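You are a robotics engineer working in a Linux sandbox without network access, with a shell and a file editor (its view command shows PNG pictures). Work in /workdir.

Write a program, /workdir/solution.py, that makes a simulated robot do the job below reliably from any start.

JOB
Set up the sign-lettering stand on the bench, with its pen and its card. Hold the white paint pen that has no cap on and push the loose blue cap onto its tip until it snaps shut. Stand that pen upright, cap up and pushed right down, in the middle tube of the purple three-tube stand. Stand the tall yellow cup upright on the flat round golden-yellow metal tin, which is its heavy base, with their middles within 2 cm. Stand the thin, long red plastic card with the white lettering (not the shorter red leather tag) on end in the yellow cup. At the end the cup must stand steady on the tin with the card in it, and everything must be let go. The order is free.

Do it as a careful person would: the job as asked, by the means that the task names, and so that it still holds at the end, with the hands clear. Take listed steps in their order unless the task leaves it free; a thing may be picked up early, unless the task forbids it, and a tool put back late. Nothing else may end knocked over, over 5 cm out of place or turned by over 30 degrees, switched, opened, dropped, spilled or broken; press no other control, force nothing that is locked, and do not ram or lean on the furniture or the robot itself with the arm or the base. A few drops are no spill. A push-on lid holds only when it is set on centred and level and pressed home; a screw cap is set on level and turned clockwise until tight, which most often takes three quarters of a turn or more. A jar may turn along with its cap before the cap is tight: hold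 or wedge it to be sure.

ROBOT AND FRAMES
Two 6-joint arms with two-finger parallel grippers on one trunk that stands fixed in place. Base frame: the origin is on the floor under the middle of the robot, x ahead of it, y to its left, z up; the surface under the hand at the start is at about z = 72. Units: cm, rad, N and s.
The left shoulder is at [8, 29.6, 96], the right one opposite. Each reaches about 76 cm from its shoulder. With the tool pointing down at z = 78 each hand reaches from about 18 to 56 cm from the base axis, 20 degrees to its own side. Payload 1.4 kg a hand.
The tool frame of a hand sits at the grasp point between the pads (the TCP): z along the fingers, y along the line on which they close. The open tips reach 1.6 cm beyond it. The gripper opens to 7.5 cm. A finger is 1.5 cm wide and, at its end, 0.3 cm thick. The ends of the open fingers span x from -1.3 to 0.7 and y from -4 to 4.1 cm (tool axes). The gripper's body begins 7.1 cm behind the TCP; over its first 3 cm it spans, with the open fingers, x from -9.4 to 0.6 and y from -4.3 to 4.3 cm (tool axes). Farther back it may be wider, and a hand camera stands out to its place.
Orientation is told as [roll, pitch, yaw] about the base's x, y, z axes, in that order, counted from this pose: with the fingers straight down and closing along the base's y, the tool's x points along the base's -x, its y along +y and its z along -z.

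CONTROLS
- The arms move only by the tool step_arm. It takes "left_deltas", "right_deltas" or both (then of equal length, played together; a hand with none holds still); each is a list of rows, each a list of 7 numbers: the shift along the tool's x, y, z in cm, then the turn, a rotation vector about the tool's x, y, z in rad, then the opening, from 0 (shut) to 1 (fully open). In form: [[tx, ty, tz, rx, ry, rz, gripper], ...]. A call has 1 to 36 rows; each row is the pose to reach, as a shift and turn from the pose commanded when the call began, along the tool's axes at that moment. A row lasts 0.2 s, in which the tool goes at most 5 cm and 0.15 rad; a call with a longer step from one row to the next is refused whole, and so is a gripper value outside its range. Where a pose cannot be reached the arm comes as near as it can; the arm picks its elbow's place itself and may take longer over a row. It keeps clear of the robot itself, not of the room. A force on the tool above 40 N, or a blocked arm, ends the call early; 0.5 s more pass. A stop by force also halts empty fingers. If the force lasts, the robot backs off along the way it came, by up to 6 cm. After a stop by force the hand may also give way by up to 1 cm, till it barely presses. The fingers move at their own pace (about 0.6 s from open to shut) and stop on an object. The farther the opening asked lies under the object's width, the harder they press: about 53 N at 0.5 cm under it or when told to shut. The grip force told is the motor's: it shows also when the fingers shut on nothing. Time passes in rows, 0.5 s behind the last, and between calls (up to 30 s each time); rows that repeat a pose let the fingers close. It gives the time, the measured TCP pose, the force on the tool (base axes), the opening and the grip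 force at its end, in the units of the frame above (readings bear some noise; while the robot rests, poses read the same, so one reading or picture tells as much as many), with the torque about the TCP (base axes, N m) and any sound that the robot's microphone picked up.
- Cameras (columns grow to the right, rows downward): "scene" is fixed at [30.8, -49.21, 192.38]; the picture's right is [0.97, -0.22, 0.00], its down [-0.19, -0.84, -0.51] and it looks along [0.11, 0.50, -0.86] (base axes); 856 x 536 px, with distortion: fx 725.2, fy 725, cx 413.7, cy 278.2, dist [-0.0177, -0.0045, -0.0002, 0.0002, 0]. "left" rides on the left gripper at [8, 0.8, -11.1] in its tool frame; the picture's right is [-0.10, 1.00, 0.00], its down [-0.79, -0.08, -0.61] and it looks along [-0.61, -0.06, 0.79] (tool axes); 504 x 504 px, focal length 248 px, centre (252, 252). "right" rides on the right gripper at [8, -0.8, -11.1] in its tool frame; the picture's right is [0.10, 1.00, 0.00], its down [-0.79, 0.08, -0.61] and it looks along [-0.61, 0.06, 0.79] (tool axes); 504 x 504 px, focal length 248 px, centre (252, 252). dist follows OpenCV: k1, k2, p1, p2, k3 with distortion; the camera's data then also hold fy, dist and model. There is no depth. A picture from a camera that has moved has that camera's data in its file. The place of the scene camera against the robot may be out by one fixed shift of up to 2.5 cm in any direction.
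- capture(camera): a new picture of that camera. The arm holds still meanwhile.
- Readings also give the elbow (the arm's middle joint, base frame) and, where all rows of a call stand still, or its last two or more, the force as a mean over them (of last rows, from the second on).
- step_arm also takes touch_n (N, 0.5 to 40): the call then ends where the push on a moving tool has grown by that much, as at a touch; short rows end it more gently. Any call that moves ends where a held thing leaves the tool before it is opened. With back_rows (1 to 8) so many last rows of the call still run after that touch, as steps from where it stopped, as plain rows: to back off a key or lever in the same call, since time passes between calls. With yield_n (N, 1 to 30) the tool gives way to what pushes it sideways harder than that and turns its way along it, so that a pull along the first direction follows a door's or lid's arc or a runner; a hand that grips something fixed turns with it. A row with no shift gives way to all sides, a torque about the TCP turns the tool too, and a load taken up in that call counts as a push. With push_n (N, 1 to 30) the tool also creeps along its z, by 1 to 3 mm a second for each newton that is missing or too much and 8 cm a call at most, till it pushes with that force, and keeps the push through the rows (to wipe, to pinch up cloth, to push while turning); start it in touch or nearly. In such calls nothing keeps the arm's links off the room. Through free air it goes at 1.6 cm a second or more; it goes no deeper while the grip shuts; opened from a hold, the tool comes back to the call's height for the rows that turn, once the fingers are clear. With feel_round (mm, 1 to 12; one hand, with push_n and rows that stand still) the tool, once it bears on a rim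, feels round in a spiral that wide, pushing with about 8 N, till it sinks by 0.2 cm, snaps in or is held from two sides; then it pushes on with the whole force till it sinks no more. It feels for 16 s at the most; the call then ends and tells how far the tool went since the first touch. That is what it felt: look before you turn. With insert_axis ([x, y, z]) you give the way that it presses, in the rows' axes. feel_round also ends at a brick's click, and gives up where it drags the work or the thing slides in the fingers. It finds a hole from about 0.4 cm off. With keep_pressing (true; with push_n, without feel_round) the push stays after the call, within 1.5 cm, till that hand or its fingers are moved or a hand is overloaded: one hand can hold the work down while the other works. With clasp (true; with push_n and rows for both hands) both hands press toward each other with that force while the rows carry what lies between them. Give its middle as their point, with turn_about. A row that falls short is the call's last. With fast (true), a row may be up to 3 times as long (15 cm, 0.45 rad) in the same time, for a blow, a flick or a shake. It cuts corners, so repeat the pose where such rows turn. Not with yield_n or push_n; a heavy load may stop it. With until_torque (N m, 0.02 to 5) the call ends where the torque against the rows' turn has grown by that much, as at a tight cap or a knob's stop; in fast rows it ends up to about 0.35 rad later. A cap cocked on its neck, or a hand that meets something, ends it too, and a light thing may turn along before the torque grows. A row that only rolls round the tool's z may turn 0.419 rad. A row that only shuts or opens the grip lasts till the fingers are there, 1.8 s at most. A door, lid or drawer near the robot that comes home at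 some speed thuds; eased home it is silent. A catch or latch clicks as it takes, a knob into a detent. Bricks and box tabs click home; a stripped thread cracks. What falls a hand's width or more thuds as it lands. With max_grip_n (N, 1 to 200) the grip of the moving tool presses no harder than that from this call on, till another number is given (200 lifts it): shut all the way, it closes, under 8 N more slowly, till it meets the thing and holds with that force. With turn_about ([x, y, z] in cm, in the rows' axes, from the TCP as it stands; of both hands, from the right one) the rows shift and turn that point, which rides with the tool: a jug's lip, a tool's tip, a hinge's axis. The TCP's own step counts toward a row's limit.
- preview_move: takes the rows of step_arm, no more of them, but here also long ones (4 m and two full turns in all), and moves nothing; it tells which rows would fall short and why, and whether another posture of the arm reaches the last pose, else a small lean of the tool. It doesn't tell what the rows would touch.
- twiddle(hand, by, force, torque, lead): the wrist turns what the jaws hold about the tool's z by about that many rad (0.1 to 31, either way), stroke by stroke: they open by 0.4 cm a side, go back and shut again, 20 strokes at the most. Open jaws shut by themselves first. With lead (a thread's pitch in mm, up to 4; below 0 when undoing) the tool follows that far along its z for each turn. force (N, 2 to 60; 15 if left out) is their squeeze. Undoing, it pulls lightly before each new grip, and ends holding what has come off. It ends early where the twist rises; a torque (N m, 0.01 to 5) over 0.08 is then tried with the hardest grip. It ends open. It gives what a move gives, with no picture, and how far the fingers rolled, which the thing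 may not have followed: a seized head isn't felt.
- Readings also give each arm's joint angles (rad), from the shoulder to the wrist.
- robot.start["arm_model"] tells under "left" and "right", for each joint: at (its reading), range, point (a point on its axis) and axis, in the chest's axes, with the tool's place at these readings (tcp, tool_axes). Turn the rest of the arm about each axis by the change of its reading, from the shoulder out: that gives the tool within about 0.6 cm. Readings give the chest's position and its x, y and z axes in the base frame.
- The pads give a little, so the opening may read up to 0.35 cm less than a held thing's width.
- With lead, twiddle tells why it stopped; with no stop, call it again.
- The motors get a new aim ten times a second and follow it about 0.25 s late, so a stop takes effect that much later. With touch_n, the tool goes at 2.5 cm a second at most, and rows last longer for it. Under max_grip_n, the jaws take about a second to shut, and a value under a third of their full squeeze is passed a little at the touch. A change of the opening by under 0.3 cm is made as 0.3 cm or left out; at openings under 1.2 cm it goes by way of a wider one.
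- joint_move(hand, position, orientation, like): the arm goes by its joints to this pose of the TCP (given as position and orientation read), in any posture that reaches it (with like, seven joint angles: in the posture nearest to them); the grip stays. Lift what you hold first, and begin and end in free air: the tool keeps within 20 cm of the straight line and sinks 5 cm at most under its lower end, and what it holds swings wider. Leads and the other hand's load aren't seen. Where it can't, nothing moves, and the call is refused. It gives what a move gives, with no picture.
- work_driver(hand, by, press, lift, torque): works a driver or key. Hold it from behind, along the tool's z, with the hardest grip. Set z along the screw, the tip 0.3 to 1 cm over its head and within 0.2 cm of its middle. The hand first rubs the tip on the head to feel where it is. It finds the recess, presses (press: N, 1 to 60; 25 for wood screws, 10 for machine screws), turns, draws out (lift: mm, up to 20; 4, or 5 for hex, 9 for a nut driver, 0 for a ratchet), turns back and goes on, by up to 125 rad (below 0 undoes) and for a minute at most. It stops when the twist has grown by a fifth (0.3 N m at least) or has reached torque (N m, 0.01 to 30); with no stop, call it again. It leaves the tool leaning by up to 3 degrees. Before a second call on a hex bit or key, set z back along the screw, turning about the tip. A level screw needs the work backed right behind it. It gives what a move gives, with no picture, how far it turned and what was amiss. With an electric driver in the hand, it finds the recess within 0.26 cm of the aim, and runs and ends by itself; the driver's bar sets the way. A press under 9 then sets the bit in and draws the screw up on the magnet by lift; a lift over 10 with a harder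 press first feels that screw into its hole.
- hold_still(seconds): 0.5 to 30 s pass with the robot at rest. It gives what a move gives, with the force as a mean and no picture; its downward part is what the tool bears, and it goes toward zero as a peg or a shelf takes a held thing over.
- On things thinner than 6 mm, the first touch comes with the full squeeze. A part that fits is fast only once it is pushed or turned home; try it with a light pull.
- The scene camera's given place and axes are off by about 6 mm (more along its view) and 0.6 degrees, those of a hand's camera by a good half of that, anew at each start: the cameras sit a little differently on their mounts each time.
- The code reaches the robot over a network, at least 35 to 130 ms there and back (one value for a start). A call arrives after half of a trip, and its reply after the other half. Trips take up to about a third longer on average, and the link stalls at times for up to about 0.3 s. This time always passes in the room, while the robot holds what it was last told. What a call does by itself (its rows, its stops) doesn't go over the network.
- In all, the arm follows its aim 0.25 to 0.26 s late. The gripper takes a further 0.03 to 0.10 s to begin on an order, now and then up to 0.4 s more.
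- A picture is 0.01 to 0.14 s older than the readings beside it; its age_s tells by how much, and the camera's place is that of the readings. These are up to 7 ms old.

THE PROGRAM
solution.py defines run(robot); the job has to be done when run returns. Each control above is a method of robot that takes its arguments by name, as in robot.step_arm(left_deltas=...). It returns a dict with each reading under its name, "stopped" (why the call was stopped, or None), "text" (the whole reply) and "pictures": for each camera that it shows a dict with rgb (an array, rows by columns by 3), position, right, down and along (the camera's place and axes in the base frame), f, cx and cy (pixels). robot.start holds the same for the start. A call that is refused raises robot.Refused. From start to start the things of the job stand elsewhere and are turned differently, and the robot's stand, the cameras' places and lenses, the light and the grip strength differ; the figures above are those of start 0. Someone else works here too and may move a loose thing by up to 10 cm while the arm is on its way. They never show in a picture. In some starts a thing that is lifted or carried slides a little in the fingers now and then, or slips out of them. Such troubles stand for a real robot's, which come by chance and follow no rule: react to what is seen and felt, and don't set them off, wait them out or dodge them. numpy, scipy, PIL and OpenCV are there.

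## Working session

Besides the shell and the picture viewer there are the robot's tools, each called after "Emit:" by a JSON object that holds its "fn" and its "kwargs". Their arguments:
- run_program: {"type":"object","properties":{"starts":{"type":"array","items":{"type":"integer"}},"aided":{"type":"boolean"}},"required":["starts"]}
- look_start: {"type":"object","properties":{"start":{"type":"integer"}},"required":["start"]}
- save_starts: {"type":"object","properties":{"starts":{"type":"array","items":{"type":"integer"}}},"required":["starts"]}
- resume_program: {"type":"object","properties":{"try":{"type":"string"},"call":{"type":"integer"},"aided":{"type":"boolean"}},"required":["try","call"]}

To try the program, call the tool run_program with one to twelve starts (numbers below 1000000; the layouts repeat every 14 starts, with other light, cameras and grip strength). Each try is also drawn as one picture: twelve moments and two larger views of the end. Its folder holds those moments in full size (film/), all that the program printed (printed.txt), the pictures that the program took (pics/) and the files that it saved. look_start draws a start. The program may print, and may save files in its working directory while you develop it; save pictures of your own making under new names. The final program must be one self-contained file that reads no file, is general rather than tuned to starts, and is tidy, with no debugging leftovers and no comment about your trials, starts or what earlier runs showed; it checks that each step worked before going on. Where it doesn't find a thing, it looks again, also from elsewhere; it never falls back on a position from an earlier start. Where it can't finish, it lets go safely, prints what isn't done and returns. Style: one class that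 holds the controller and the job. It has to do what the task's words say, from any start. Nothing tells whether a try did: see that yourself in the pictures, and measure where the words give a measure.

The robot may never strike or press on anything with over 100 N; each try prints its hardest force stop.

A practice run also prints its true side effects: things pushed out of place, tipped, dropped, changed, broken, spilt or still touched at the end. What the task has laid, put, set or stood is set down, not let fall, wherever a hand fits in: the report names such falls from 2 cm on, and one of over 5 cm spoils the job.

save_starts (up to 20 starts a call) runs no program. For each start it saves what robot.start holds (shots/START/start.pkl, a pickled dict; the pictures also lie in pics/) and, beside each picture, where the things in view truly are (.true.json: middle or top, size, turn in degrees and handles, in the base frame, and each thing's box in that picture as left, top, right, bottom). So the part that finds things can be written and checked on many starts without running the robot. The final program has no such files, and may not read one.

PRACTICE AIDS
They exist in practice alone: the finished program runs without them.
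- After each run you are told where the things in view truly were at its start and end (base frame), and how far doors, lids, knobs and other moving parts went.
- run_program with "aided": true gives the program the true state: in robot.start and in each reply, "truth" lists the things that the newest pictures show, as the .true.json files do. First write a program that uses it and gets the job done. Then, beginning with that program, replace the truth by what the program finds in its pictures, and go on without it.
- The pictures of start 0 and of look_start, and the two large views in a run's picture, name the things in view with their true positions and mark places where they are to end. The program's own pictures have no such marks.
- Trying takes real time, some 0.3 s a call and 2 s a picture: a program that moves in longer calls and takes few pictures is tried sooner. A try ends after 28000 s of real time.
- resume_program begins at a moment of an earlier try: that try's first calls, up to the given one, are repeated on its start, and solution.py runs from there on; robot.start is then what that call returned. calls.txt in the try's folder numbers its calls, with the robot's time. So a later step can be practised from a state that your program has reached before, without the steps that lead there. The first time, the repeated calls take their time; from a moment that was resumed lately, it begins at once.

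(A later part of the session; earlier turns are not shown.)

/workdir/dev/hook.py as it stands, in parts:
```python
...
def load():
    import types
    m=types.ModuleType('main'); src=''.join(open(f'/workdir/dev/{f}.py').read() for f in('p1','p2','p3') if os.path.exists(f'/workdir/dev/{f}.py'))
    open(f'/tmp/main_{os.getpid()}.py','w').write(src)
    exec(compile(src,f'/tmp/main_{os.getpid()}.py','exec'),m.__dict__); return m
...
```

Emit:
{"fn": "run_program", "kwargs": {"starts": [7012,7013,7014,7015,7016,7017,7018,7019,7020,7021,7022,7023]}}

```text
start 7012: the program ran to its end; ended at 318 s after 206 calls; force stops 0; side effects: none; picture: runs/032_start7012/film.png
truly, at the start (base frame, cm): paint pen middle [50.1, -9.9, 72.8], turned 91.0 degrees; paint pen stand middle well top [54.0, 10.0, 72.8], turned 0.0 degrees; pen cup middle [50.1, 34.8, 76.5], turned -50.0 degrees; wax tin middle [48.3, 0.3, 73.0], turned -102.0 degrees; colour swatch middle [39.8, 11.7, 72.2], turned 170.0 degrees; pen tub top [50.1, 34.8, 72.4], turned -50.0 degrees; wheeled stand middle [10.5, 299.0, 33.7], turned 0.0 degrees; paint pen cap middle [48.0, -28.0, 74.0], turned 0.0 degrees; badge front middle [61.2, -48.5, 72.3], turned -88.0 degrees; paint pen stand middle [54.0, 10.0, 74.4], turned 0.0 degrees; badge back middle [61.2, -40.0, 72.3], turned -88.0 degrees; leather key tag middle [63.0, -58.0, 72.2], turned -88.0 degrees; printed vase middle [65.1, 27.1, 76.5], turned 20.0 degrees; game turret middle [54.0, 50.0, 74.8], turned -95.0 degrees; printed vase middle [65.2, 38.0, 76.5], turned 0.0 degrees; ball bearing middle [60.5, -28.5, 72.3], turned -92.0 degrees
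truly, at the end (base frame, cm): paint pen middle [54.1, 9.9, 78.9], turned 98.0 degrees; paint pen stand middle well top [54.0, 10.0, 72.8], turned 0.0 degrees; pen cup middle [48.3, 0.1, 78.5], turned -92.0 degrees; wax tin middle [48.3, 0.3, 73.0], turned -102.0 degrees; colour swatch middle [48.4, 0.0, 78.1], turned 117.0 degrees; pen tub top [48.3, 0.1, 74.4], turned -92.0 degrees; wheeled stand middle [10.5, 299.0, 33.7], turned 0.0 degrees; paint pen cap middle [54.1, 9.9, 84.3], turned 87.0 degrees; paint pen stand middle [54.0, 10.0, 74.4], turned 0.0 degrees; ball bearing middle [60.5, -28.5, 72.3], turned -92.0 degrees; idler wheel middle [61.2, -20.0, 72.9], turned -88.0 degrees; printed vase middle [65.1, 27.1, 76.5], turned 20.0 degrees; game turret middle [54.0, 50.0, 74.8], turned -95.0 degrees; badge back middle [61.2, -40.0, 72.3], turned -88.0 degrees; ball bearing middle [64.5, -30.0, 72.3], turned -88.0 degrees; printed vase middle [65.2, 38.0, 76.5], turned 0.0 degrees
truly, parts that move: insert press power switch turns from 0 (shut) to 24 (open) degrees: -0 at the start, -0 to -0 on the way, -0 at the end; bench scale tare button slides from 0 (shut) to 3 (open) mm: -0 at the start, -0 to -0 on the way, -0 at the end
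The sign-lettering stand is set up.

start 7013: the program ran to its end; ended at 288 s after 185 calls; force stops 0; side effects: none; picture: runs/032_start7013/film.png
truly, at the start (base frame, cm): paint pen middle [50.1, -4.9, 72.8], turned 91.0 degrees; paint pen stand middle well top [54.0, 15.0, 72.8], turned 0.0 degrees; pen cup middle [46.4, 32.9, 76.5], turned -83.0 degrees; wax tin middle [49.2, 5.7, 73.0], turned -5.0 degrees; colour swatch middle [35.1, 18.8, 72.2], turned -111.0 degrees; wheeled stand middle [10.5, 304.0, 33.7], turned 0.0 degrees; badge front middle [61.2, -43.5, 72.3], turned -88.0 degrees; paint pen cap middle [48.0, -23.0, 74.0], turned 0.0 degrees; badge back middle [61.2, -35.0, 72.3], turned -88.0 degrees; leather key tag middle [63.0, -53.0, 72.2], turned -88.0 degrees; paint pen stand middle [54.0, 15.0, 74.4], turned 0.0 degrees; badge front middle [68.0, -42.0, 72.3], turned -95.0 degrees; printed vase middle [65.1, 32.1, 76.5], turned 20.0 degrees; leather key tag middle [68.0, -52.5, 72.2], turned -95.0 degrees; ball bearing middle [60.5, -23.5, 72.3], turned -92.0 degrees; game turret middle [54.0, 55.0, 74.8], turned -95.0 degrees
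truly, at the end (base frame, cm): paint pen middle [53.9, 15.0, 78.9], turned 106.0 degrees; paint pen stand middle well top [54.0, 15.0, 72.8], turned 0.0 degrees; pen cup middle [49.3, 5.0, 78.5], turned -115.0 degrees; wax tin middle [49.2, 5.7, 73.0], turned -5.0 degrees; colour swatch middle [49.6, 5.0, 78.1], turned -60.0 degrees; pen tub top [49.3, 5.0, 74.4], turned -115.0 degrees; wheeled stand middle [10.5, 304.0, 33.7], turned 0.0 degrees; paint pen cap middle [53.9, 15.0, 84.3], turned -15.0 degrees; paint pen stand middle [54.0, 15.0, 74.4], turned 0.0 degrees; ball bearing middle [60.5, -23.5, 72.3], turned -92.0 degrees; badge back middle [61.2, -35.0, 72.3], turned -88.0 degrees; idler wheel middle [61.2, -15.0, 72.9], turned -88.0 degrees; printed vase middle [65.1, 32.1, 76.5], turned 20.0 degrees; ball bearing middle [64.5, -25.0, 72.3], turned -88.0 degrees; paint pot cap middle [67.5, 17.5, 77.2], turned -92.0 degrees; badge front middle [61.2, -43.5, 72.3], turned -88.0 degrees
truly, parts that move: bench scale tare button slides from 0 (shut) to 3 (open) mm: -0 at the start, -0 to -0 on the way, -0 at the end
The sign-lettering stand is set up.

start 7014: the program ran to its end; ended at 313 s after 189 calls; force stops 0; side effects: none; picture: runs/032_start7014/film.png
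truly, at the start (base frame, cm): paint pen middle [50.1, -4.9, 72.8], turned 91.0 degrees; paint pen stand middle well top [54.0, 15.0, 72.8], turned 0.0 degrees; pen cup middle [52.8, 40.6, 76.5], turned -63.0 degrees; wax tin middle [48.9, 4.0, 73.0], turned 24.0 degrees; colour swatch middle [48.7, 32.1, 72.2], turned -156.0 degrees; pen tub top [52.8, 40.6, 72.4], turned -63.0 degrees; wheeled stand middle [10.5, 304.0, 33.7], turned 0.0 degrees; paint pen cap middle [48.0, -23.0, 74.0], turned 0.0 degrees; badge front middle [61.2, -43.5, 72.3], turned -88.0 degrees; badge back middle [61.2, -35.0, 72.3], turned -88.0 degrees; paint pen stand middle [54.0, 15.0, 74.4], turned 0.0 degrees; ball bearing middle [60.5, -23.5, 72.3], turned -92.0 degrees; leather key tag middle [63.0, -53.0, 72.2], turned -88.0 degrees; ball bearing middle [64.5, -25.0, 72.3], turned -88.0 degrees; badge front middle [68.0, -42.0, 72.3], turned -95.0 degrees; badge back middle [68.0, -34.0, 72.3], turned -95.0 degrees
truly, at the end (base frame, cm): paint pen middle [53.9, 15.0, 78.9], turned 108.0 degrees; paint pen stand middle well top [54.0, 15.0, 72.8], turned 0.0 degrees; pen cup middle [49.0, 3.7, 78.5], turned -115.0 degrees; wax tin middle [48.9, 4.0, 73.0], turned 24.0 degrees; colour swatch middle [49.2, 3.7, 78.1], turned -63.0 degrees; pen tub top [49.0, 3.7, 74.4], turned -115.0 degrees; wheeled stand middle [10.5, 304.0, 33.7], turned 0.0 degrees; paint pen cap middle [53.9, 15.0, 84.3], turned -25.0 degrees; paint pen stand middle [54.0, 15.0, 74.4], turned 0.0 degrees; ball bearing middle [60.5, -23.5, 72.3], turned -92.0 degrees; badge back middle [61.2, -35.0, 72.3], turned -88.0 degrees; idler wheel middle [61.2, -15.0, 72.9], turned -88.0 degrees; printed vase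 middle [65.1, 32.1, 76.5], turned 20.0 degrees; ball bearing middle [64.5, -25.0, 72.3], turned -88.0 degrees; paint pot cap middle [67.5, 17.5, 77.2], turned -92.0 degrees; badge front middle [61.2, -43.5, 72.3], turned -88.0 degrees
truly, parts that move: bench scale tare button slides from 0 (shut) to 3 (open) mm: -0 at the start, -0 to -0 on the way, -0 at the end; insert press power switch turns from 0 (shut) to 24 (open) degrees: -0 at the start, -0 to -0 on the way, -0 at the end
The sign-lettering stand is set up.

start 7015: the program ran to its end; ended at 296 s after 187 calls; force stops 0; side effects: none; picture: runs/032_start7015/film.png
truly, at the start (base frame, cm): paint pen middle [50.1, -9.9, 72.8], turned 91.0 degrees; paint pen stand middle well top [54.0, 10.0, 72.8], turned 0.0 degrees; pen cup middle [50.1, 33.3, 76.5], turned -119.0 degrees; wax tin middle [46.6, -2.0, 73.0], turned -165.0 degrees; colour swatch middle [51.8, 23.4, 72.2], turned -94.0 degrees; wheeled stand middle [10.5, 299.0, 33.7], turned 0.0 degrees; paint pen cap middle [48.0, -28.0, 74.0], turned 0.0 degrees; badge front middle [61.2, -48.5, 72.3], turned -88.0 degrees; paint pen stand middle [54.0, 10.0, 74.4], turned 0.0 degrees; badge back middle [61.2, -40.0, 72.3], turned -88.0 degrees; leather key tag middle [63.0, -58.0, 72.2], turned -88.0 degrees; ball bearing middle [60.5, -28.5, 72.3], turned -92.0 degrees; badge front middle [68.0, -47.0, 72.3], turned -95.0 degrees; printed vase middle [65.1, 27.1, 76.5], turned 20.0 degrees; badge back middle [68.0, -39.0, 72.3], turned -95.0 degrees; leather key tag middle [68.0, -57.5, 72.2], turned -95.0 degrees
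truly, at the end (base frame, cm): paint pen middle [54.0, 9.9, 78.9], turned 108.0 degrees; paint pen stand middle well top [54.0, 10.0, 72.8], turned 0.0 degrees; pen cup middle [46.6, -2.1, 78.5], turned -162.0 degrees; wax tin middle [46.6, -2.0, 73.0], turned -165.0 degrees; colour swatch middle [46.6, -2.1, 78.1], turned 125.0 degrees; pen tub top [46.6, -2.1, 74.4], turned -162.0 degrees; wheeled stand middle [10.5, 299.0, 33.7], turned 0.0 degrees; paint pen cap middle [54.0, 9.9, 84.3], turned -15.0 degrees; paint pen stand middle [54.0, 10.0, 74.4], turned 0.0 degrees; ball bearing middle [60.5, -28.5, 72.3], turned -92.0 degrees; idler wheel middle [61.2, -20.0, 72.9], turned -88.0 degrees; printed vase middle [65.1, 27.1, 76.5], turned 20.0 degrees; game turret middle [54.0, 50.0, 74.8], turned -95.0 degrees; badge back middle [61.2, -40.0, 72.3], turned -88.0 degrees; ball bearing middle [64.5, -30.0, 72.3], turned -88.0 degrees; game turret middle [48.0, 56.0, 74.8], turned -88.0 degrees
truly, parts that move: bench scale tare button slides from 0 (shut) to 3 (open) mm: -0 at the start, -0 to -0 on the way, -0 at the end; insert press power switch turns from 0 (shut) to 24 (open) degrees: -0 at the start, -0 to -0 on the way, -0 at the end
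The sign-lettering stand is set up.

start 7016: the program ran to its end; ended at 305 s after 190 calls; force stops 0; side effects: none; picture: runs/032_start7016/film.png
truly, at the start (base frame, cm): paint pen middle [50.1, -9.9, 72.8], turned 91.0 degrees; paint pen stand middle well top [54.0, 10.0, 72.8], turned 0.0 degrees; pen cup middle [50.1, 28.3, 76.5], turned 107.0 degrees; wax tin middle [49.1, -1.5, 73.0], turned -80.0 degrees; colour swatch middle [38.4, 27.7, 72.2], turned 103.0 degrees; wheeled stand middle [10.5, 299.0, 33.7], turned 0.0 degrees; paint pen cap middle [48.0, -28.0, 74.0], turned 0.0 degrees; badge front middle [61.2, -48.5, 72.3], turned -88.0 degrees; badge back middle [61.2, -40.0, 72.3], turned -88.0 degrees; leather key tag middle [63.0, -58.0, 72.2], turned -88.0 degrees; ball bearing middle [60.5, -28.5, 72.3], turned -92.0 degrees; badge front middle [68.0, -47.0, 72.3], turned -95.0 degrees; leather key tag middle [68.0, -57.5, 72.2], turned -95.0 degrees; badge back middle [68.0, -39.0, 72.3], turned -95.0 degrees; paint pen stand middle [54.0, 10.0, 74.4], turned 0.0 degrees; ball bearing middle [64.5, -30.0, 72.3], turned -88.0 degrees
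truly, at the end (base frame, cm): paint pen middle [54.2, 10.0, 78.9], turned 104.0 degrees; paint pen stand middle well top [54.0, 10.0, 72.8], turned 0.0 degrees; pen cup middle [49.4, -1.2, 78.5], turned 79.0 degrees; wax tin middle [49.1, -1.5, 73.0], turned -80.0 degrees; colour swatch middle [49.4, -1.3, 78.1], turned -53.0 degrees; pen tub top [49.4, -1.2, 74.4], turned 79.0 degrees; wheeled stand middle [10.5, 299.0, 33.7], turned 0.0 degrees; paint pen cap middle [54.2, 10.0, 84.3], turned 77.0 degrees; paint pen stand middle [54.0, 10.0, 74.4], turned 0.0 degrees; ball bearing middle [60.5, -28.5, 72.3], turned -92.0 degrees; idler wheel middle [61.2, -20.0, 72.9], turned -88.0 degrees; printed vase middle [65.1, 27.1, 76.5], turned 20.0 degrees; game turret middle [54.0, 50.0, 74.8], turned -95.0 degrees; badge back middle [61.2, -40.0, 72.3], turned -88.0 degrees; ball bearing middle [64.5, -30.0, 72.3], turned -88.0 degrees; printed vase middle [65.2, 38.0, 76.5], turned 0.0 degrees
truly, parts that move: bench scale tare button slides from 0 (shut) to 3 (open) mm: -0 at the start, -0 to -0 on the way, -0 at the end; insert press power switch turns from 0 (shut) to 24 (open) degrees: -0 at the start, -0 to -0 on the way, -0 at the end
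The sign-lettering stand is set up.

start 7017: the program ran to its end; ended at 353 s after 226 calls; force stops 0; side effects: none; picture: runs/032_start7017/film.png
truly, at the start (base frame, cm): paint pen middle [50.1, -14.9, 72.8], turned 91.0 degrees; paint pen stand middle well top [54.0, 5.0, 72.8], turned 0.0 degrees; pen cup middle [46.4, 26.4, 76.5], turned 45.0 degrees; wax tin middle [47.6, -7.4, 73.0], turned -102.0 degrees; colour swatch middle [37.1, 28.0, 72.2], turned -87.0 degrees; wheeled stand middle [10.5, 294.0, 33.7], turned 0.0 degrees; paint pen cap middle [48.0, -33.0, 74.0], turned 0.0 degrees; paint pen stand middle [54.0, 5.0, 74.4], turned 0.0 degrees; printed vase middle [65.1, 22.1, 76.5], turned 20.0 degrees; badge back middle [61.2, -45.0, 72.3], turned -88.0 degrees
truly, at the end (base frame, cm): paint pen middle [53.9, 5.0, 78.9], turned 91.0 degrees; paint pen stand middle well top [54.0, 5.0, 72.8], turned 0.0 degrees; pen cup middle [47.3, -7.9, 78.5], turned 9.0 degrees; wax tin middle [47.6, -7.4, 73.0], turned -102.0 degrees; colour swatch middle [48.3, -7.3, 78.1], turned 179.0 degrees; pen tub top [47.3, -7.9, 74.4], turned 9.0 degrees; wheeled stand middle [10.5, 294.0, 33.7], turned 0.0 degrees; paint pen cap middle [53.9, 5.0, 84.3], turned 46.0 degrees; game turret middle [54.0, 45.0, 74.8], turned -95.0 degrees; idler wheel middle [61.2, -25.0, 72.9], turned -88.0 degrees; game turret middle [48.0, 51.0, 74.8], turned -88.0 degrees; paint pen stand middle [54.0, 5.0, 74.4], turned 0.0 degrees; ball bearing middle [60.5, -33.5, 72.3], turned -92.0 degrees; printed vase middle [65.1, 22.1, 76.5], turned 20.0 degrees; printed vase middle [65.2, 33.0, 76.5], turned 0.0 degrees; brass insert middle [60.5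, -10.5, 72.6], turned -92.0 degrees
truly, parts that move: bench scale tare button slides from 0 (shut) to 3 (open) mm: -0 at the start, -0 to -0 on the way, -0 at the end; bench scale power switch turns from 0 (shut) to 24 (open) degrees: -0 at the start, -0 to -0 on the way, -0 at the end; insert press power switch turns from 0 (shut) to 24 (open) degrees: -0 at the start, -0 to -0 on the way, -0 at the end
The sign-lettering stand is set up.

start 7018: the program ran to its end; ended at 357 s after 212 calls; force stops 0; side effects: none; picture: runs/032_start7018/film.png
truly, at the start (base frame, cm): paint pen middle [45.1, -14.9, 72.8], turned 91.0 degrees; paint pen stand middle well top [49.0, 5.0, 72.8], turned 0.0 degrees; pen cup middle [44.7, 31.1, 76.5], turned 170.0 degrees; wax tin middle [39.8, -5.8, 73.0], turned 32.0 degrees; colour swatch middle [50.9, 15.9, 72.2], turned -42.0 degrees; wheeled stand middle [5.5, 294.0, 33.7], turned 0.0 degrees; paint pen cap middle [43.0, -33.0, 74.0], turned 0.0 degrees; badge front middle [56.2, -53.5, 72.3], turned -88.0 degrees; badge back middle [56.2, -45.0, 72.3], turned -88.0 degrees; ball bearing middle [55.5, -33.5, 72.3], turned -92.0 degrees; paint pen stand middle [49.0, 5.0, 74.4], turned 0.0 degrees; badge front middle [63.0, -52.0, 72.3], turned -95.0 degrees; ball bearing middle [59.5, -35.0, 72.3], turned -88.0 degrees; badge back middle [63.0, -44.0, 72.3], turned -95.0 degrees; brass eyelet middle [55.0, -71.5, 72.2], turned -88.0 degrees; brass eyelet middle [57.5, -69.5, 72.2], turned -95.0 degrees
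truly, at the end (base frame, cm): paint pen middle [48.9, 5.0, 78.9], turned 95.0 degrees; paint pen stand middle well top [49.0, 5.0, 72.8], turned 0.0 degrees; pen cup middle [39.8, -5.9, 78.5], turned 121.0 degrees; wax tin middle [39.8, -5.8, 73.0], turned 31.0 degrees; colour swatch middle [40.1, -5.5, 78.1], turned -26.0 degrees; pen tub top [39.8, -5.9, 74.4], turned 121.0 degrees; wheeled stand middle [5.5, 294.0, 33.7], turned 0.0 degrees; paint pen cap middle [48.9, 5.0, 84.3], turned -3.0 degrees; game turret middle [49.0, 45.0, 74.8], turned -95.0 degrees; idler wheel middle [56.2, -25.0, 72.9], turned -88.0 degrees; ball bearing middle [55.5, -33.5, 72.3], turned -92.0 degrees; printed vase middle [60.1, 22.1, 76.5], turned 20.0 degrees; game turret middle [43.0, 51.0, 74.8], turned -88.0 degrees; printed vase middle [60.2, 33.0, 76.5], turned 0.0 degrees; paint pen stand middle [49.0, 5.0, 74.4], turned 0.0 degrees; brass insert middle [55.5, -10.5, 72.6], turned -92.0 degrees
truly, parts that move: bench scale tare button slides from 0 (shut) to 3 (open) mm: -0 at the start, -0 to -0 on the way, -0 at the end; insert press power switch turns from 0 (shut) to 24 (open) degrees: -0 at the start, -0 to -0 on the way, -0 at the end; bench scale power switch turns from 0 (shut) to 24 (open) degrees: -0 at the start, -0 to -0 on the way, -0 at the end
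stand_card: the card has slipped out of the left hand
The sign-lettering stand is set up.

start 7019: the program ran to its end; ended at 296 s after 188 calls; force stops 0; side effects: none; picture: runs/032_start7019/film.png
truly, at the start (base frame, cm): paint pen middle [50.1, -9.9, 72.8], turned 91.0 degrees; paint pen stand middle well top [54.0, 10.0, 72.8], turned 0.0 degrees; pen cup middle [53.1, 32.0, 76.5], turned -138.0 degrees; wax tin middle [49.8, -1.3, 73.0], turned 98.0 degrees; colour swatch middle [37.4, 13.6, 72.2], turned -18.0 degrees; paint pen cap middle [48.0, -28.0, 74.0], turned 0.0 degrees; badge front middle [61.2, -48.5, 72.3], turned -88.0 degrees; badge back middle [61.2, -40.0, 72.3], turned -88.0 degrees; leather key tag middle [63.0, -58.0, 72.2], turned -88.0 degrees; brass eyelet middle [60.0, -66.5, 72.2], turned -88.0 degrees; ball bearing middle [60.5, -28.5, 72.3], turned -92.0 degrees; badge front middle [68.0, -47.0, 72.3], turned -95.0 degrees; paint pen stand middle [54.0, 10.0, 74.4], turned 0.0 degrees; badge back middle [68.0, -39.0, 72.3], turned -95.0 degrees; leather key tag middle [68.0, -57.5, 72.2], turned -95.0 degrees; ball bearing middle [64.5, -30.0, 72.3], turned -88.0 degrees
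truly, at the end (base frame, cm): paint pen middle [54.0, 10.0, 78.9], turned 100.0 degrees; paint pen stand middle well top [54.0, 10.0, 72.8], turned 0.0 degrees; pen cup middle [49.8, -1.4, 78.5], turned -163.0 degrees; wax tin middle [49.8, -1.3, 73.0], turned 98.0 degrees; colour swatch middle [49.7, -1.5, 78.1], turned 120.0 degrees; pen tub top [49.8, -1.4, 74.4], turned -163.0 degrees; paint pen cap middle [54.0, 10.0, 84.3], turned 52.0 degrees; paint pen stand middle [54.0, 10.0, 74.4], turned 0.0 degrees; ball bearing middle [60.5, -28.5, 72.3], turned -92.0 degrees; idler wheel middle [61.2, -20.0, 72.9], turned -88.0 degrees; printed vase middle [65.1, 27.1, 76.5], turned 20.0 degrees; game turret middle [54.0, 50.0, 74.8], turned -95.0 degrees; badge back middle [61.2, -40.0, 72.3], turned -88.0 degrees; ball bearing middle [64.5, -30.0, 72.3], turned -88.0 degrees; printed vase middle [65.2, 38.0, 76.5], turned 0.0 degrees; game turret middle [48.0, 56.0, 74.8], turned -88.0 degrees
truly, parts that move: bench scale tare button slides from 0 (shut) to 3 (open) mm: -0 at the start, -0 to -0 on the way, -0 at the end; insert press power switch turns from 0 (shut) to 24 (open) degrees: -0 at the start, -0 to -0 on the way, -0 at the end; bench scale power switch turns from 0 (shut) to 24 (open) degrees: -0 at the start, -0 to -0 on the way, -0 at the end
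The sign-lettering stand is set up.

start 7020: the program ran to its end; ended at 311 s after 196 calls; force stops 0; side effects: none; picture: runs/032_start7020/film.png
truly, at the start (base frame, cm): paint pen middle [55.1, -4.9, 72.8], turned 91.0 degrees; paint pen stand middle well top [59.0, 15.0, 72.8], turned 0.0 degrees; pen cup middle [58.6, 28.3, 76.5], turned -162.0 degrees; wax tin middle [53.0, 4.6, 73.0], turned -16.0 degrees; colour swatch middle [45.5, 21.5, 72.2], turned -70.0 degrees; pen tub top [58.6, 28.3, 72.4], turned -162.0 degrees; wheeled stand middle [15.5, 304.0, 33.7], turned 0.0 degrees; paint pen cap middle [53.0, -23.0, 74.0], turned 0.0 degrees; badge front middle [66.2, -43.5, 72.3], turned -88.0 degrees; badge back middle [66.2, -35.0, 72.3], turned -88.0 degrees; leather key tag middle [68.0, -53.0, 72.2], turned -88.0 degrees; paint pen stand middle [59.0, 15.0, 74.4], turned 0.0 degrees; badge front middle [73.0, -42.0, 72.3], turned -95.0 degrees; leather key tag middle [73.0, -52.5, 72.2], turned -95.0 degrees; ball bearing middle [65.5, -23.5, 72.3], turned -92.0 degrees; sponge middle [49.0, -83.0, 73.6]
truly, at the end (base frame, cm): paint pen middle [59.1, 15.1, 78.9], turned 99.0 degrees; paint pen stand middle well top [59.0, 15.0, 72.8], turned 0.0 degrees; pen cup middle [52.6, 4.4, 78.5], turned 165.0 degrees; wax tin middle [53.0, 4.6, 73.0], turned -16.0 degrees; colour swatch middle [53.1, 4.8, 78.1], turned -64.0 degrees; pen tub top [52.6, 4.4, 74.4], turned 165.0 degrees; wheeled stand middle [15.5, 304.0, 33.7], turned 0.0 degrees; paint pen cap middle [59.1, 15.1, 84.3], turned 53.0 degrees; paint pen stand middle [59.0, 15.0, 74.4], turned 0.0 degrees; ball bearing middle [65.5, -23.5, 72.3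], turned -92.0 degrees; idler wheel middle [66.2, -15.0, 72.9], turned -88.0 degrees; badge back middle [66.2, -35.0, 72.3], turned -88.0 degrees; printed vase middle [70.1, 32.1, 76.5], turned 20.0 degrees; ball bearing middle [69.5, -25.0, 72.3], turned -88.0 degrees; game turret middle [59.0, 55.0, 74.8], turned -95.0 degrees; paint pot cap middle [72.5, 17.5, 77.2], turned -92.0 degrees
truly, parts that move: bench scale tare button slides from 0 (shut) to 3 (open) mm: -0 at the start, -0 to -0 on the way, -0 at the end
The sign-lettering stand is set up.

start 7021: the program ran to its end; ended at 300 s after 193 calls; force stops 0; side effects: none; picture: runs/032_start7021/film.png
truly, at the start (base frame, cm): paint pen middle [55.1, -9.9, 72.8], turned 91.0 degrees; paint pen stand middle well top [59.0, 10.0, 72.8], turned 0.0 degrees; pen cup middle [60.0, 28.0, 76.5], turned 74.0 degrees; wax tin middle [48.8, -1.7, 73.0], turned 16.0 degrees; colour swatch middle [56.9, 19.0, 72.2], turned 158.0 degrees; pen tub top [60.0, 28.0, 72.4], turned 74.0 degrees; wheeled stand middle [15.5, 299.0, 33.7], turned 0.0 degrees; paint pen cap middle [53.0, -28.0, 74.0], turned 0.0 degrees; paint pen stand middle [59.0, 10.0, 74.4], turned 0.0 degrees; badge front middle [66.2, -48.5, 72.3], turned -88.0 degrees; badge back middle [66.2, -40.0, 72.3], turned -88.0 degrees; leather key tag middle [68.0, -58.0, 72.2], turned -88.0 degrees; printed vase middle [70.1, 27.1, 76.5], turned 20.0 degrees; paint pot cap middle [72.5, 12.5, 77.2], turned -92.0 degrees; ball bearing middle [65.5, -28.5, 72.3], turned -92.0 degrees; printed mount middle [66.0, 1.5, 72.9], turned -88.0 degrees
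truly, at the end (base frame, cm): paint pen middle [59.0, 9.9, 78.9], turned 106.0 degrees; paint pen stand middle well top [59.0, 10.0, 72.8], turned 0.0 degrees; pen cup middle [56.8, -3.0, 78.5], turned 47.0 degrees; wax tin middle [56.8, -2.8, 73.0], turned 19.0 degrees; colour swatch middle [57.3, -2.9, 78.1], turned -77.0 degrees; pen tub top [56.8, -3.0, 74.4], turned 47.0 degrees; wheeled stand middle [15.5, 299.0, 33.7], turned 0.0 degrees; paint pen cap middle [59.0, 9.9, 84.3], turned -32.0 degrees; paint pen stand middle [59.0, 10.0, 74.4], turned 0.0 degrees; ball bearing middle [65.5, -28.5, 72.3], turned -92.0 degrees; idler wheel middle [66.2, -20.0, 72.9], turned -88.0 degrees; game turret middle [59.0, 50.0, 74.8], turned -95.0 degrees; game turret middle [53.0, 56.0, 74.8], turned -88.0 degrees; printed vase middle [70.1, 27.1, 76.5], turned 20.0 degrees; badge back middle [66.2, -40.0, 72.3], turned -88.0 degrees; ball bearing middle [69.5, -30.0, 72.3], turned -88.0 degrees
truly, parts that move: bench scale tare button slides from 0 (shut) to 3 (open) mm: -0 at the start, -0 to -0 on the way, -0 at the end; insert press power switch turns from 0 (shut) to 24 (open) degrees: -0 at the start, -0 to -0 on the way, -0 at the end
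The sign-lettering stand is set up.

start 7022: the program ran to its end; ended at 304 s after 191 calls; force stops 0; side effects: none; picture: runs/032_start7022/film.png
truly, at the start (base frame, cm): paint pen middle [50.1, -9.9, 72.8], turned 91.0 degrees; paint pen stand middle well top [54.0, 10.0, 72.8], turned 0.0 degrees; pen cup middle [53.3, 34.9, 76.5], turned -71.0 degrees; wax tin middle [50.1, -0.8, 73.0], turned 130.0 degrees; colour swatch middle [40.8, 9.9, 72.2], turned 166.0 degrees; pen tub top [53.3, 34.9, 72.4], turned -71.0 degrees; wheeled stand middle [10.5, 299.0, 33.7], turned 0.0 degrees; paint pen cap middle [48.0, -28.0, 74.0], turned 0.0 degrees; paint pen stand middle [54.0, 10.0, 74.4], turned 0.0 degrees; badge back middle [61.2, -40.0, 72.3], turned -88.0 degrees; badge front middle [61.2, -48.5, 72.3], turned -88.0 degrees; printed mount middle [61.0, 1.5, 72.9], turned -88.0 degrees; ball bearing middle [60.5, -28.5, 72.3], turned -92.0 degrees; paint pot cap middle [67.5, 12.5, 77.2], turned -92.0 degrees; printed vase middle [65.1, 27.1, 76.5], turned 20.0 degrees
truly, at the end (base frame, cm): paint pen middle [54.0, 9.9, 78.9], turned 106.0 degrees; paint pen stand middle well top [54.0, 10.0, 72.8], turned 0.0 degrees; pen cup middle [50.1, -0.9, 78.5], turned -118.0 degrees; wax tin middle [50.1, -0.8, 73.0], turned 130.0 degrees; colour swatch middle [49.9, -1.0, 78.1], turned 129.0 degrees; pen tub top [50.1, -0.9, 74.4], turned -118.0 degrees; wheeled stand middle [10.5, 299.0, 33.7], turned 0.0 degrees; paint pen cap middle [54.0, 9.9, 84.3], turned 67.0 degrees; paint pen stand middle [54.0, 10.0, 74.4], turned 0.0 degrees; ball bearing middle [60.5, -28.5, 72.3], turned -92.0 degrees; idler wheel middle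 [61.2, -20.0, 72.9], turned -88.0 degrees; printed vase middle [65.1, 27.1, 76.5], turned 20.0 degrees; game turret middle [54.0, 50.0, 74.8], turned -95.0 degrees; badge back middle [61.2, -40.0, 72.3], turned -88.0 degrees; ball bearing middle [64.5, -30.0, 72.3], turned -88.0 degrees; printed vase middle [65.2, 38.0, 76.5], turned 0.0 degrees
truly, parts that move: bench scale tare button slides from 0 (shut) to 3 (open) mm: -0 at the start, -0 to -0 on the way, -0 at the end; insert press power switch turns from 0 (shut) to 24 (open) degrees: -0 at the start, -0 to -0 on the way, -0 at the end
The sign-lettering stand is set up.

start 7023: the program ran to its end; ended at 293 s after 181 calls; force stops 0; side effects: none; picture: runs/032_start7023/film.png
truly, at the start (base frame, cm): paint pen middle [50.1, -9.9, 72.8], turned 91.0 degrees; paint pen stand middle well top [54.0, 10.0, 72.8], turned 0.0 degrees; pen cup middle [50.2, 34.4, 76.5], turned 178.0 degrees; wax tin middle [50.4, -1.4, 73.0], turned -95.0 degrees; colour swatch middle [41.6, 33.0, 72.2], turned 156.0 degrees; wheeled stand middle [10.5, 299.0, 33.7], turned 0.0 degrees; paint pen cap middle [48.0, -28.0, 74.0], turned 0.0 degrees; paint pen stand middle [54.0, 10.0, 74.4], turned 0.0 degrees; badge back middle [61.2, -40.0, 72.3], turned -88.0 degrees; badge front middle [61.2, -48.5, 72.3], turned -88.0 degrees; printed vase middle [65.1, 27.1, 76.5], turned 20.0 degrees; game turret middle [54.0, 50.0, 74.8], turned -95.0 degrees; ball bearing middle [60.5, -28.5, 72.3], turned -92.0 degrees; printed vase middle [65.2, 38.0, 76.5], turned 0.0 degrees; game turret middle [48.0, 56.0, 74.8], turned -88.0 degrees; paint pot cap middle [67.5, 12.5, 77.2], turned -92.0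 degrees
truly, at the end (base frame, cm): paint pen middle [53.9, 10.0, 78.9], turned 98.0 degrees; paint pen stand middle well top [54.0, 10.0, 72.8], turned 0.0 degrees; pen cup middle [50.4, -1.3, 78.5], turned 129.0 degrees; wax tin middle [50.4, -1.4, 73.0], turned -95.0 degrees; colour swatch middle [50.3, -1.4, 78.1], turned 117.0 degrees; pen tub top [50.4, -1.3, 74.4], turned 129.0 degrees; wheeled stand middle [10.5, 299.0, 33.7], turned 0.0 degrees; paint pen cap middle [53.9, 10.0, 84.3], turned 23.0 degrees; paint pen stand middle [54.0, 10.0, 74.4], turned 0.0 degrees; ball bearing middle [60.5, -28.5, 72.3], turned -92.0 degrees; idler wheel middle [61.2, -20.0, 72.9], turned -88.0 degrees; printed vase middle [65.1, 27.1, 76.5], turned 20.0 degrees; game turret middle [54.0, 50.0, 74.8], turned -95.0 degrees; badge back middle [61.2, -40.0, 72.3], turned -88.0 degrees; ball bearing middle [64.5, -30.0, 72.3], turned -88.0 degrees; game turret middle [48.0, 56.0, 74.8], turned -88.0 degrees
truly, parts that move: insert press power switch turns from 0 (shut) to 24 (open) degrees: -0 at the start, -0 to -0 on the way, -0 at the end; bench scale tare button slides from 0 (shut) to 3 (open) mm: -0 at the start, -0 to -0 on the way, -0 at the end; bench scale power switch turns from 0 (shut) to 24 (open) degrees: -0 at the start, -0 to -0 on the way, -0 at the end
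The sign-lettering stand is set up.
```

View /workdir/runs/032_start7021/film.png

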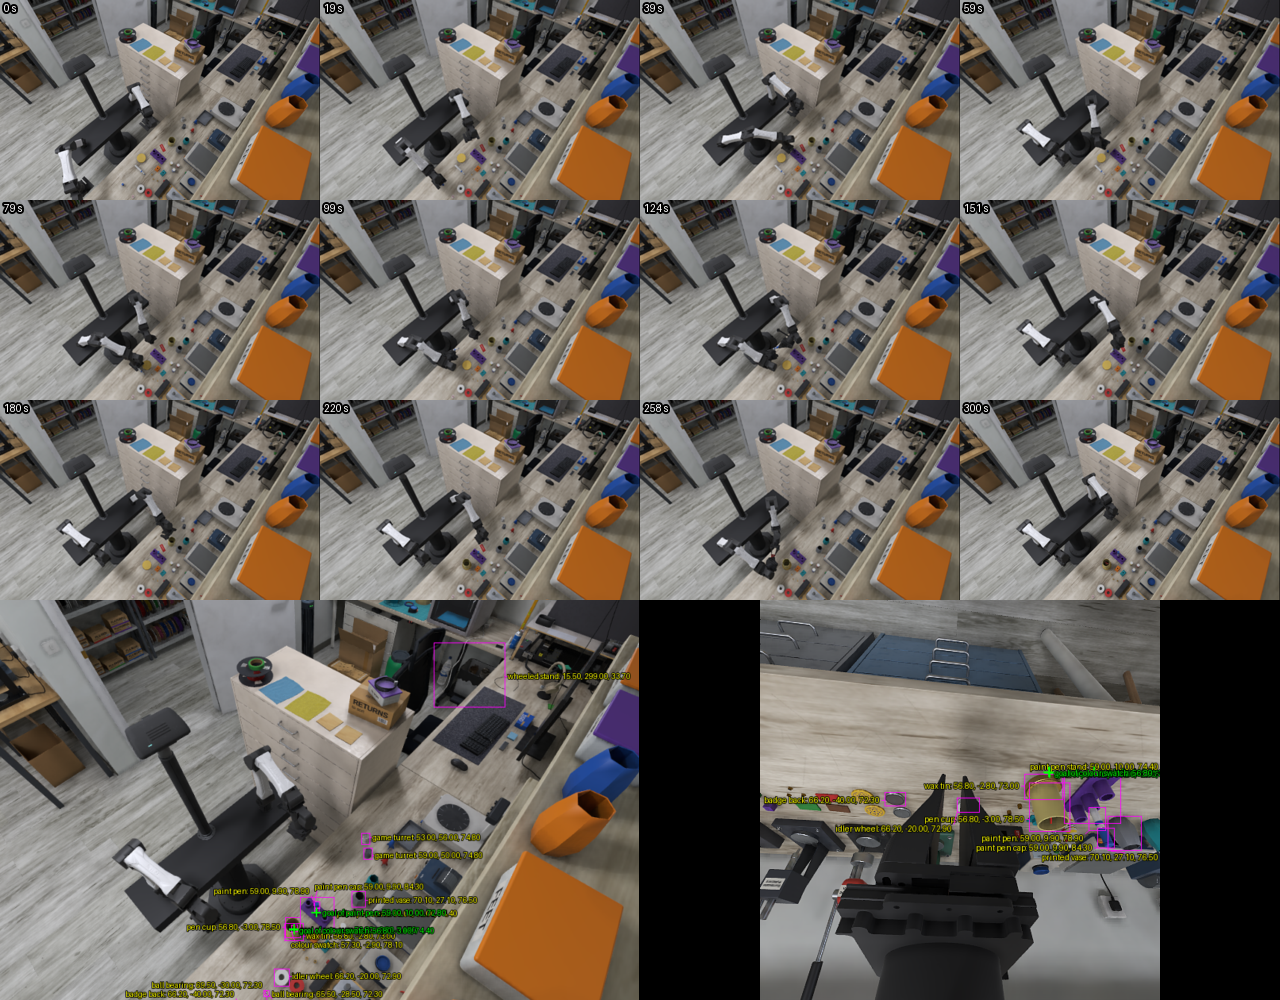

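View /workdir/runs/032_start7018/film.png

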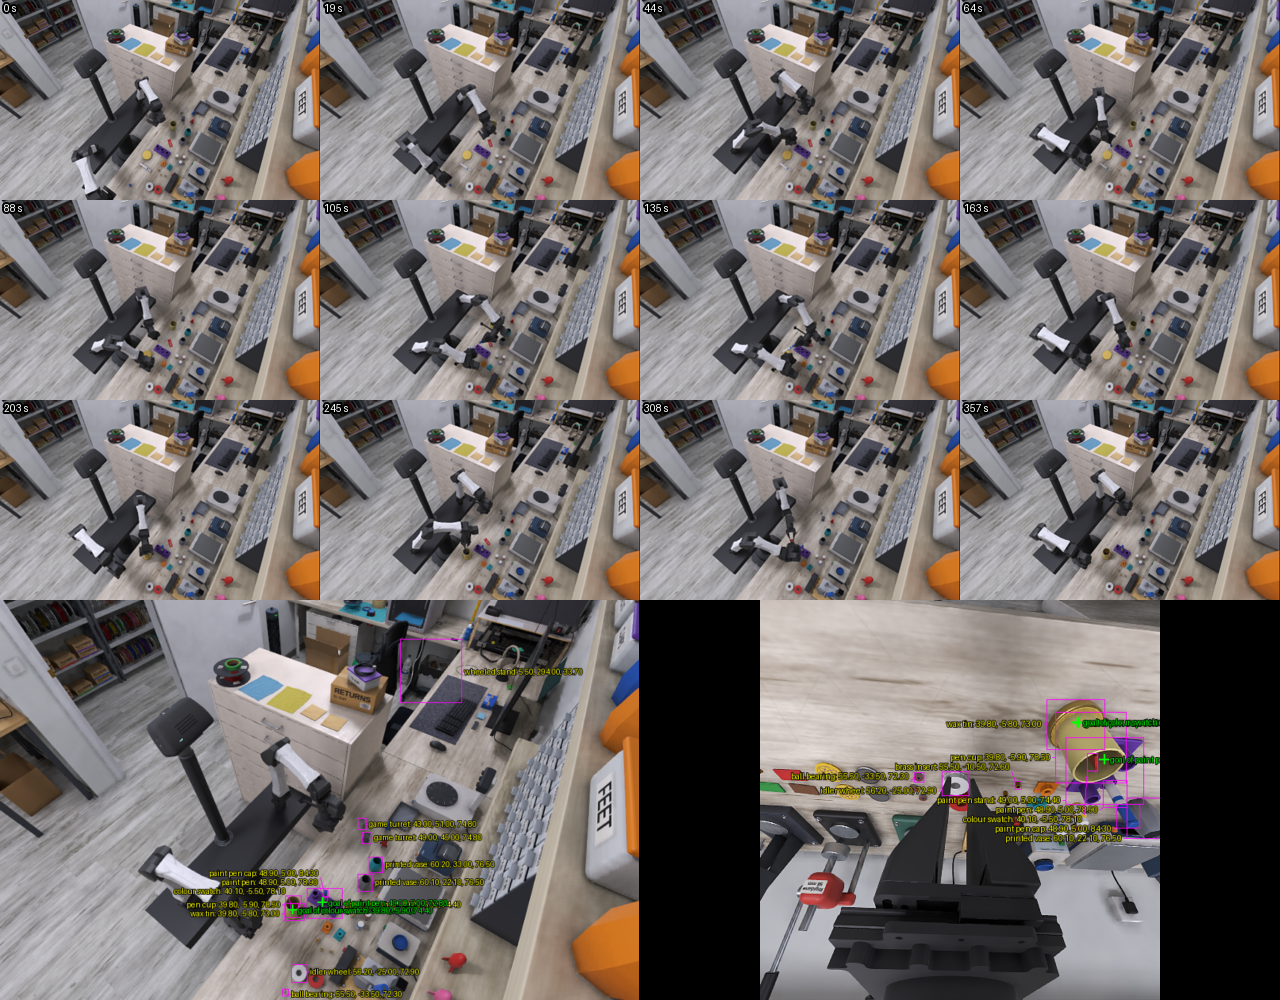

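```bash
cd /workdir && ls runs/032_start7021/pics | head -150 | tr '\n' ' '; echo; ls runs/032_start7021/film; head -c 2500 runs/032_start7021/calls.txt
```

```text
000_left.json 000_left.png 000_right.json 000_right.png 000_scene.json 000_scene.png 002_left.json 002_left.png 005_right.json 005_right.png 007_right.json 007_right.png 010_left.json 010_left.png 013_right.json 013_right.png 016_right.json 016_right.png 018_right.json 018_right.png 023_right.json 023_right.png 029_right.json 029_right.png 035_right.json 035_right.png 041_left.json 041_left.png 048_left.json 048_left.png 050_left.json 050_left.png 055_left.json 055_left.png 060_right.json 060_right.png 062_right.json 062_right.png 069_right.json 069_right.png 074_right.json 074_right.png 079_right.json 079_right.png 082_left.json 082_left.png 083_right.json 083_right.png 085_left.json 085_left.png 086_right.json 086_right.png 089_left.json 089_left.png 090_right.json 090_right.png 099_left.json 099_left.png 101_left.json 101_left.png 105_left.json 105_left.png 112_left.json 112_left.png 116_right.json 116_right.png 117_left.json 117_left.png 122_left.json 122_left.png 131_left.json 131_left.png 139_left.json 139_left.png 143_left.json 143_left.png 146_left.json 146_left.png 148_left.json 148_left.png 152_left.json 152_left.png 157_left.json 157_left.png 164_left.json 164_left.png 169_left.json 169_left.png 173_left.json 173_left.png 175_left.json 175_left.png 178_left.json 178_left.png 182_left.json 182_left.png 188_left.json 188_left.png 191_right.json 191_right.png 194_right.json 194_right.png 200_right.json 200_right.png 209_right.json 209_right.png 214_right.json 214_right.png 216_right.json 216_right.png 224_right.json 224_right.png 
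00_0s.png
01_19s.png
02_39s.png
03_59s.png
04_79s.png
05_99s.png
06_124s.png
07_151s.png
08_180s.png
09_220s.png
10_258s.png
11_300s.png
1 2.9 s step_arm
2 2.9 s capture
3 6.6 s step_arm
4 6.7 s capture
5 9.5 s step_arm
6 9.6 s capture
7 12.3 s step_arm
8 12.4 s capture
9 13.9 s step_arm
10 17.1 s step_arm
11 17.1 s capture
12 18.6 s step_arm
13 18.6 s capture
14 20.3 s step_arm
15 20.4 s capture
16 21.8 s step_arm
17 23.2 s step_arm
18 24.6 s step_arm
19 24.6 s capture
20 28.4 s step_arm
21 33.8 s step_arm
22 39.0 s step_arm
23 39.1 s capture
24 42.1 s step_arm
25 43.1 s step_arm
26 44.5 s step_arm
27 48.1 s step_arm
28 48.1 s capture
29 53.3 s step_arm
30 54.6 s step_arm
31 59.0 s step_arm
32 59.1 s capture
33 60.8 s step_arm
34 61.7 s step_arm
35 62.7 s step_arm
36 63.7 s step_arm
37 64.6 s step_arm
38 64.7 s capture
39 66.4 s step_arm
40 66.5 s capture
41 68.0 s step_arm
42 69.4 s step_arm
43 70.8 s step_arm
44 70.8 s capture
45 74.1 s step_arm
46 75.3 s step_arm
47 79.3 s step_arm
48 79.3 s capture
49 81.0 s step_arm
50 81.0 s capture
51 82.7 s step_arm
52 83.8 s step_arm
53 84.7 s step_arm
54 85.7 s step_arm
55 86.7 s step_arm
56 86.7 s capture
57 88.2 s step_arm
58 89.5 s step_arm
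59 90.9 s step_arm
60 91.0 s capture
61 94.0 s step_arm
62 99.4 s step_arm
63 100.7 s step_arm
64 100.8 s capture
65 105.7 s step_arm
66 105.8 s capture
67 105.9 s capture
68 108.2 s step_arm
69 108.3 s capture
70 108.5 s capture
71 110.2 s step_arm
72 111.2 s step_arm
73 111.2 s capture
74 111.4 s capture
75 112.9 s step_arm
76 113.8 s step_arm
77 114.8 s step_arm
78 115.8 s step_arm
79 116.8 s step_arm
80 117.7 s step_arm
81 117.8 s capture
82 118.9 s step_arm
83 118.9 s capture
84 124.4 s step_arm
85 125.2 s step_arm
86 125.2 s capture
87 127.6 s step_arm
88 129.6 s step_arm
89 131.5 s step_arm
90 133.5 s step_arm
91 134.7 s step_arm
92 134.8 s capture
93 136.2 s step_arm
94 139.8 s step_arm
95 139.9 s capture
96 140.0 s capture
97 145.3 s step_arm
98 150.8 s step_arm
99 153.2 s step_arm
100 153.3 s capture
101 155.2 s step_arm
102 156.1 s step_arm
103 157.1 s step_arm
104 158.1 s step_arm
105 159.0 s step_arm
106 160.0 s step_arm
107 161.0 s step_arm
108 161.0 s capture
109 164.1 s step_arm
110 166.5 s step_arm
111 168.5 s step_arm
112 169.8 s step_arm
113 171.2 s step_arm
114 174.8 s step_arm
115 174.8 s capture
116 176.9 s step_arm
117 180.1 s step_arm
118 180.2 s capture
119 181.8 s step_arm
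120 182.8 s step_arm
121 182.9 s capture
122 184.6 s step_arm
123 184.7 s capture
124 186.1 s step_arm
125 187.5 s step_arm
126 188.9 s step_arm
127 188.9 s capture
128 194.7 s step_arm
129 200.0 s step_arm
130 2
```

```bash
cd /workdir && python - <<'E'
import json,glob,cv2,numpy as np
d='runs/032_start7021/pics/'
fs=sorted(f for f in glob.glob(d+'*.png') if 'scene' not in f)
print(json.load(open(fs[3][:-4]+'.json')))
sel=[f for f in fs if 5<=int(f.split('/')[-1][:3])<=160]
ims=[]
for f in sel:
    j=json.load(open(f[:-4]+'.json'))
    j=j.get('camera',j)
    im=cv2.imread(f)
    try:
        R=np.c_[j['right'],j['down'],j['along']];p=np.array(j['position'])
        for P,c in (([48.8,-1.7,74],(0,0,255)),([56.8,-2.8,74],(0,255,0))):
            q=R.T@(np.array(P)-p)
            if q[2]>1:
                u=q[:2]/q[2]*j['f']+[j['cx'],j['cy']]
                if abs(u).max()<2000: cv2.circle(im,tuple(int(v) for v in u),7,c,2)
    except Exception as e: print(e)
    im=cv2.resize(im[:360],(280,200))
    cv2.putText(im,f.split('/')[-1][:-4],(3,14),0,0.5,(0,255,255),2)
    ims.append(im)
while len(ims)%6: ims.append(np.zeros_like(ims[0]))
cv2.imwrite('/tmp/tin7021.png',np.vstack([np.hstack(ims[i:i+6]) for i in range(0,len(ims),6)]))
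E
```

```text
{'position': [33.91, -28.96, 96.16], 'right': [-0.3448, 0.9381, -0.0316], 'down': [0.4991, 0.2117, 0.8402], 'along': [0.795, 0.274, -0.5413], 'f': 248.1, 'cx': 252.0, 'cy': 252.0, 'age_s': 0.106}
```

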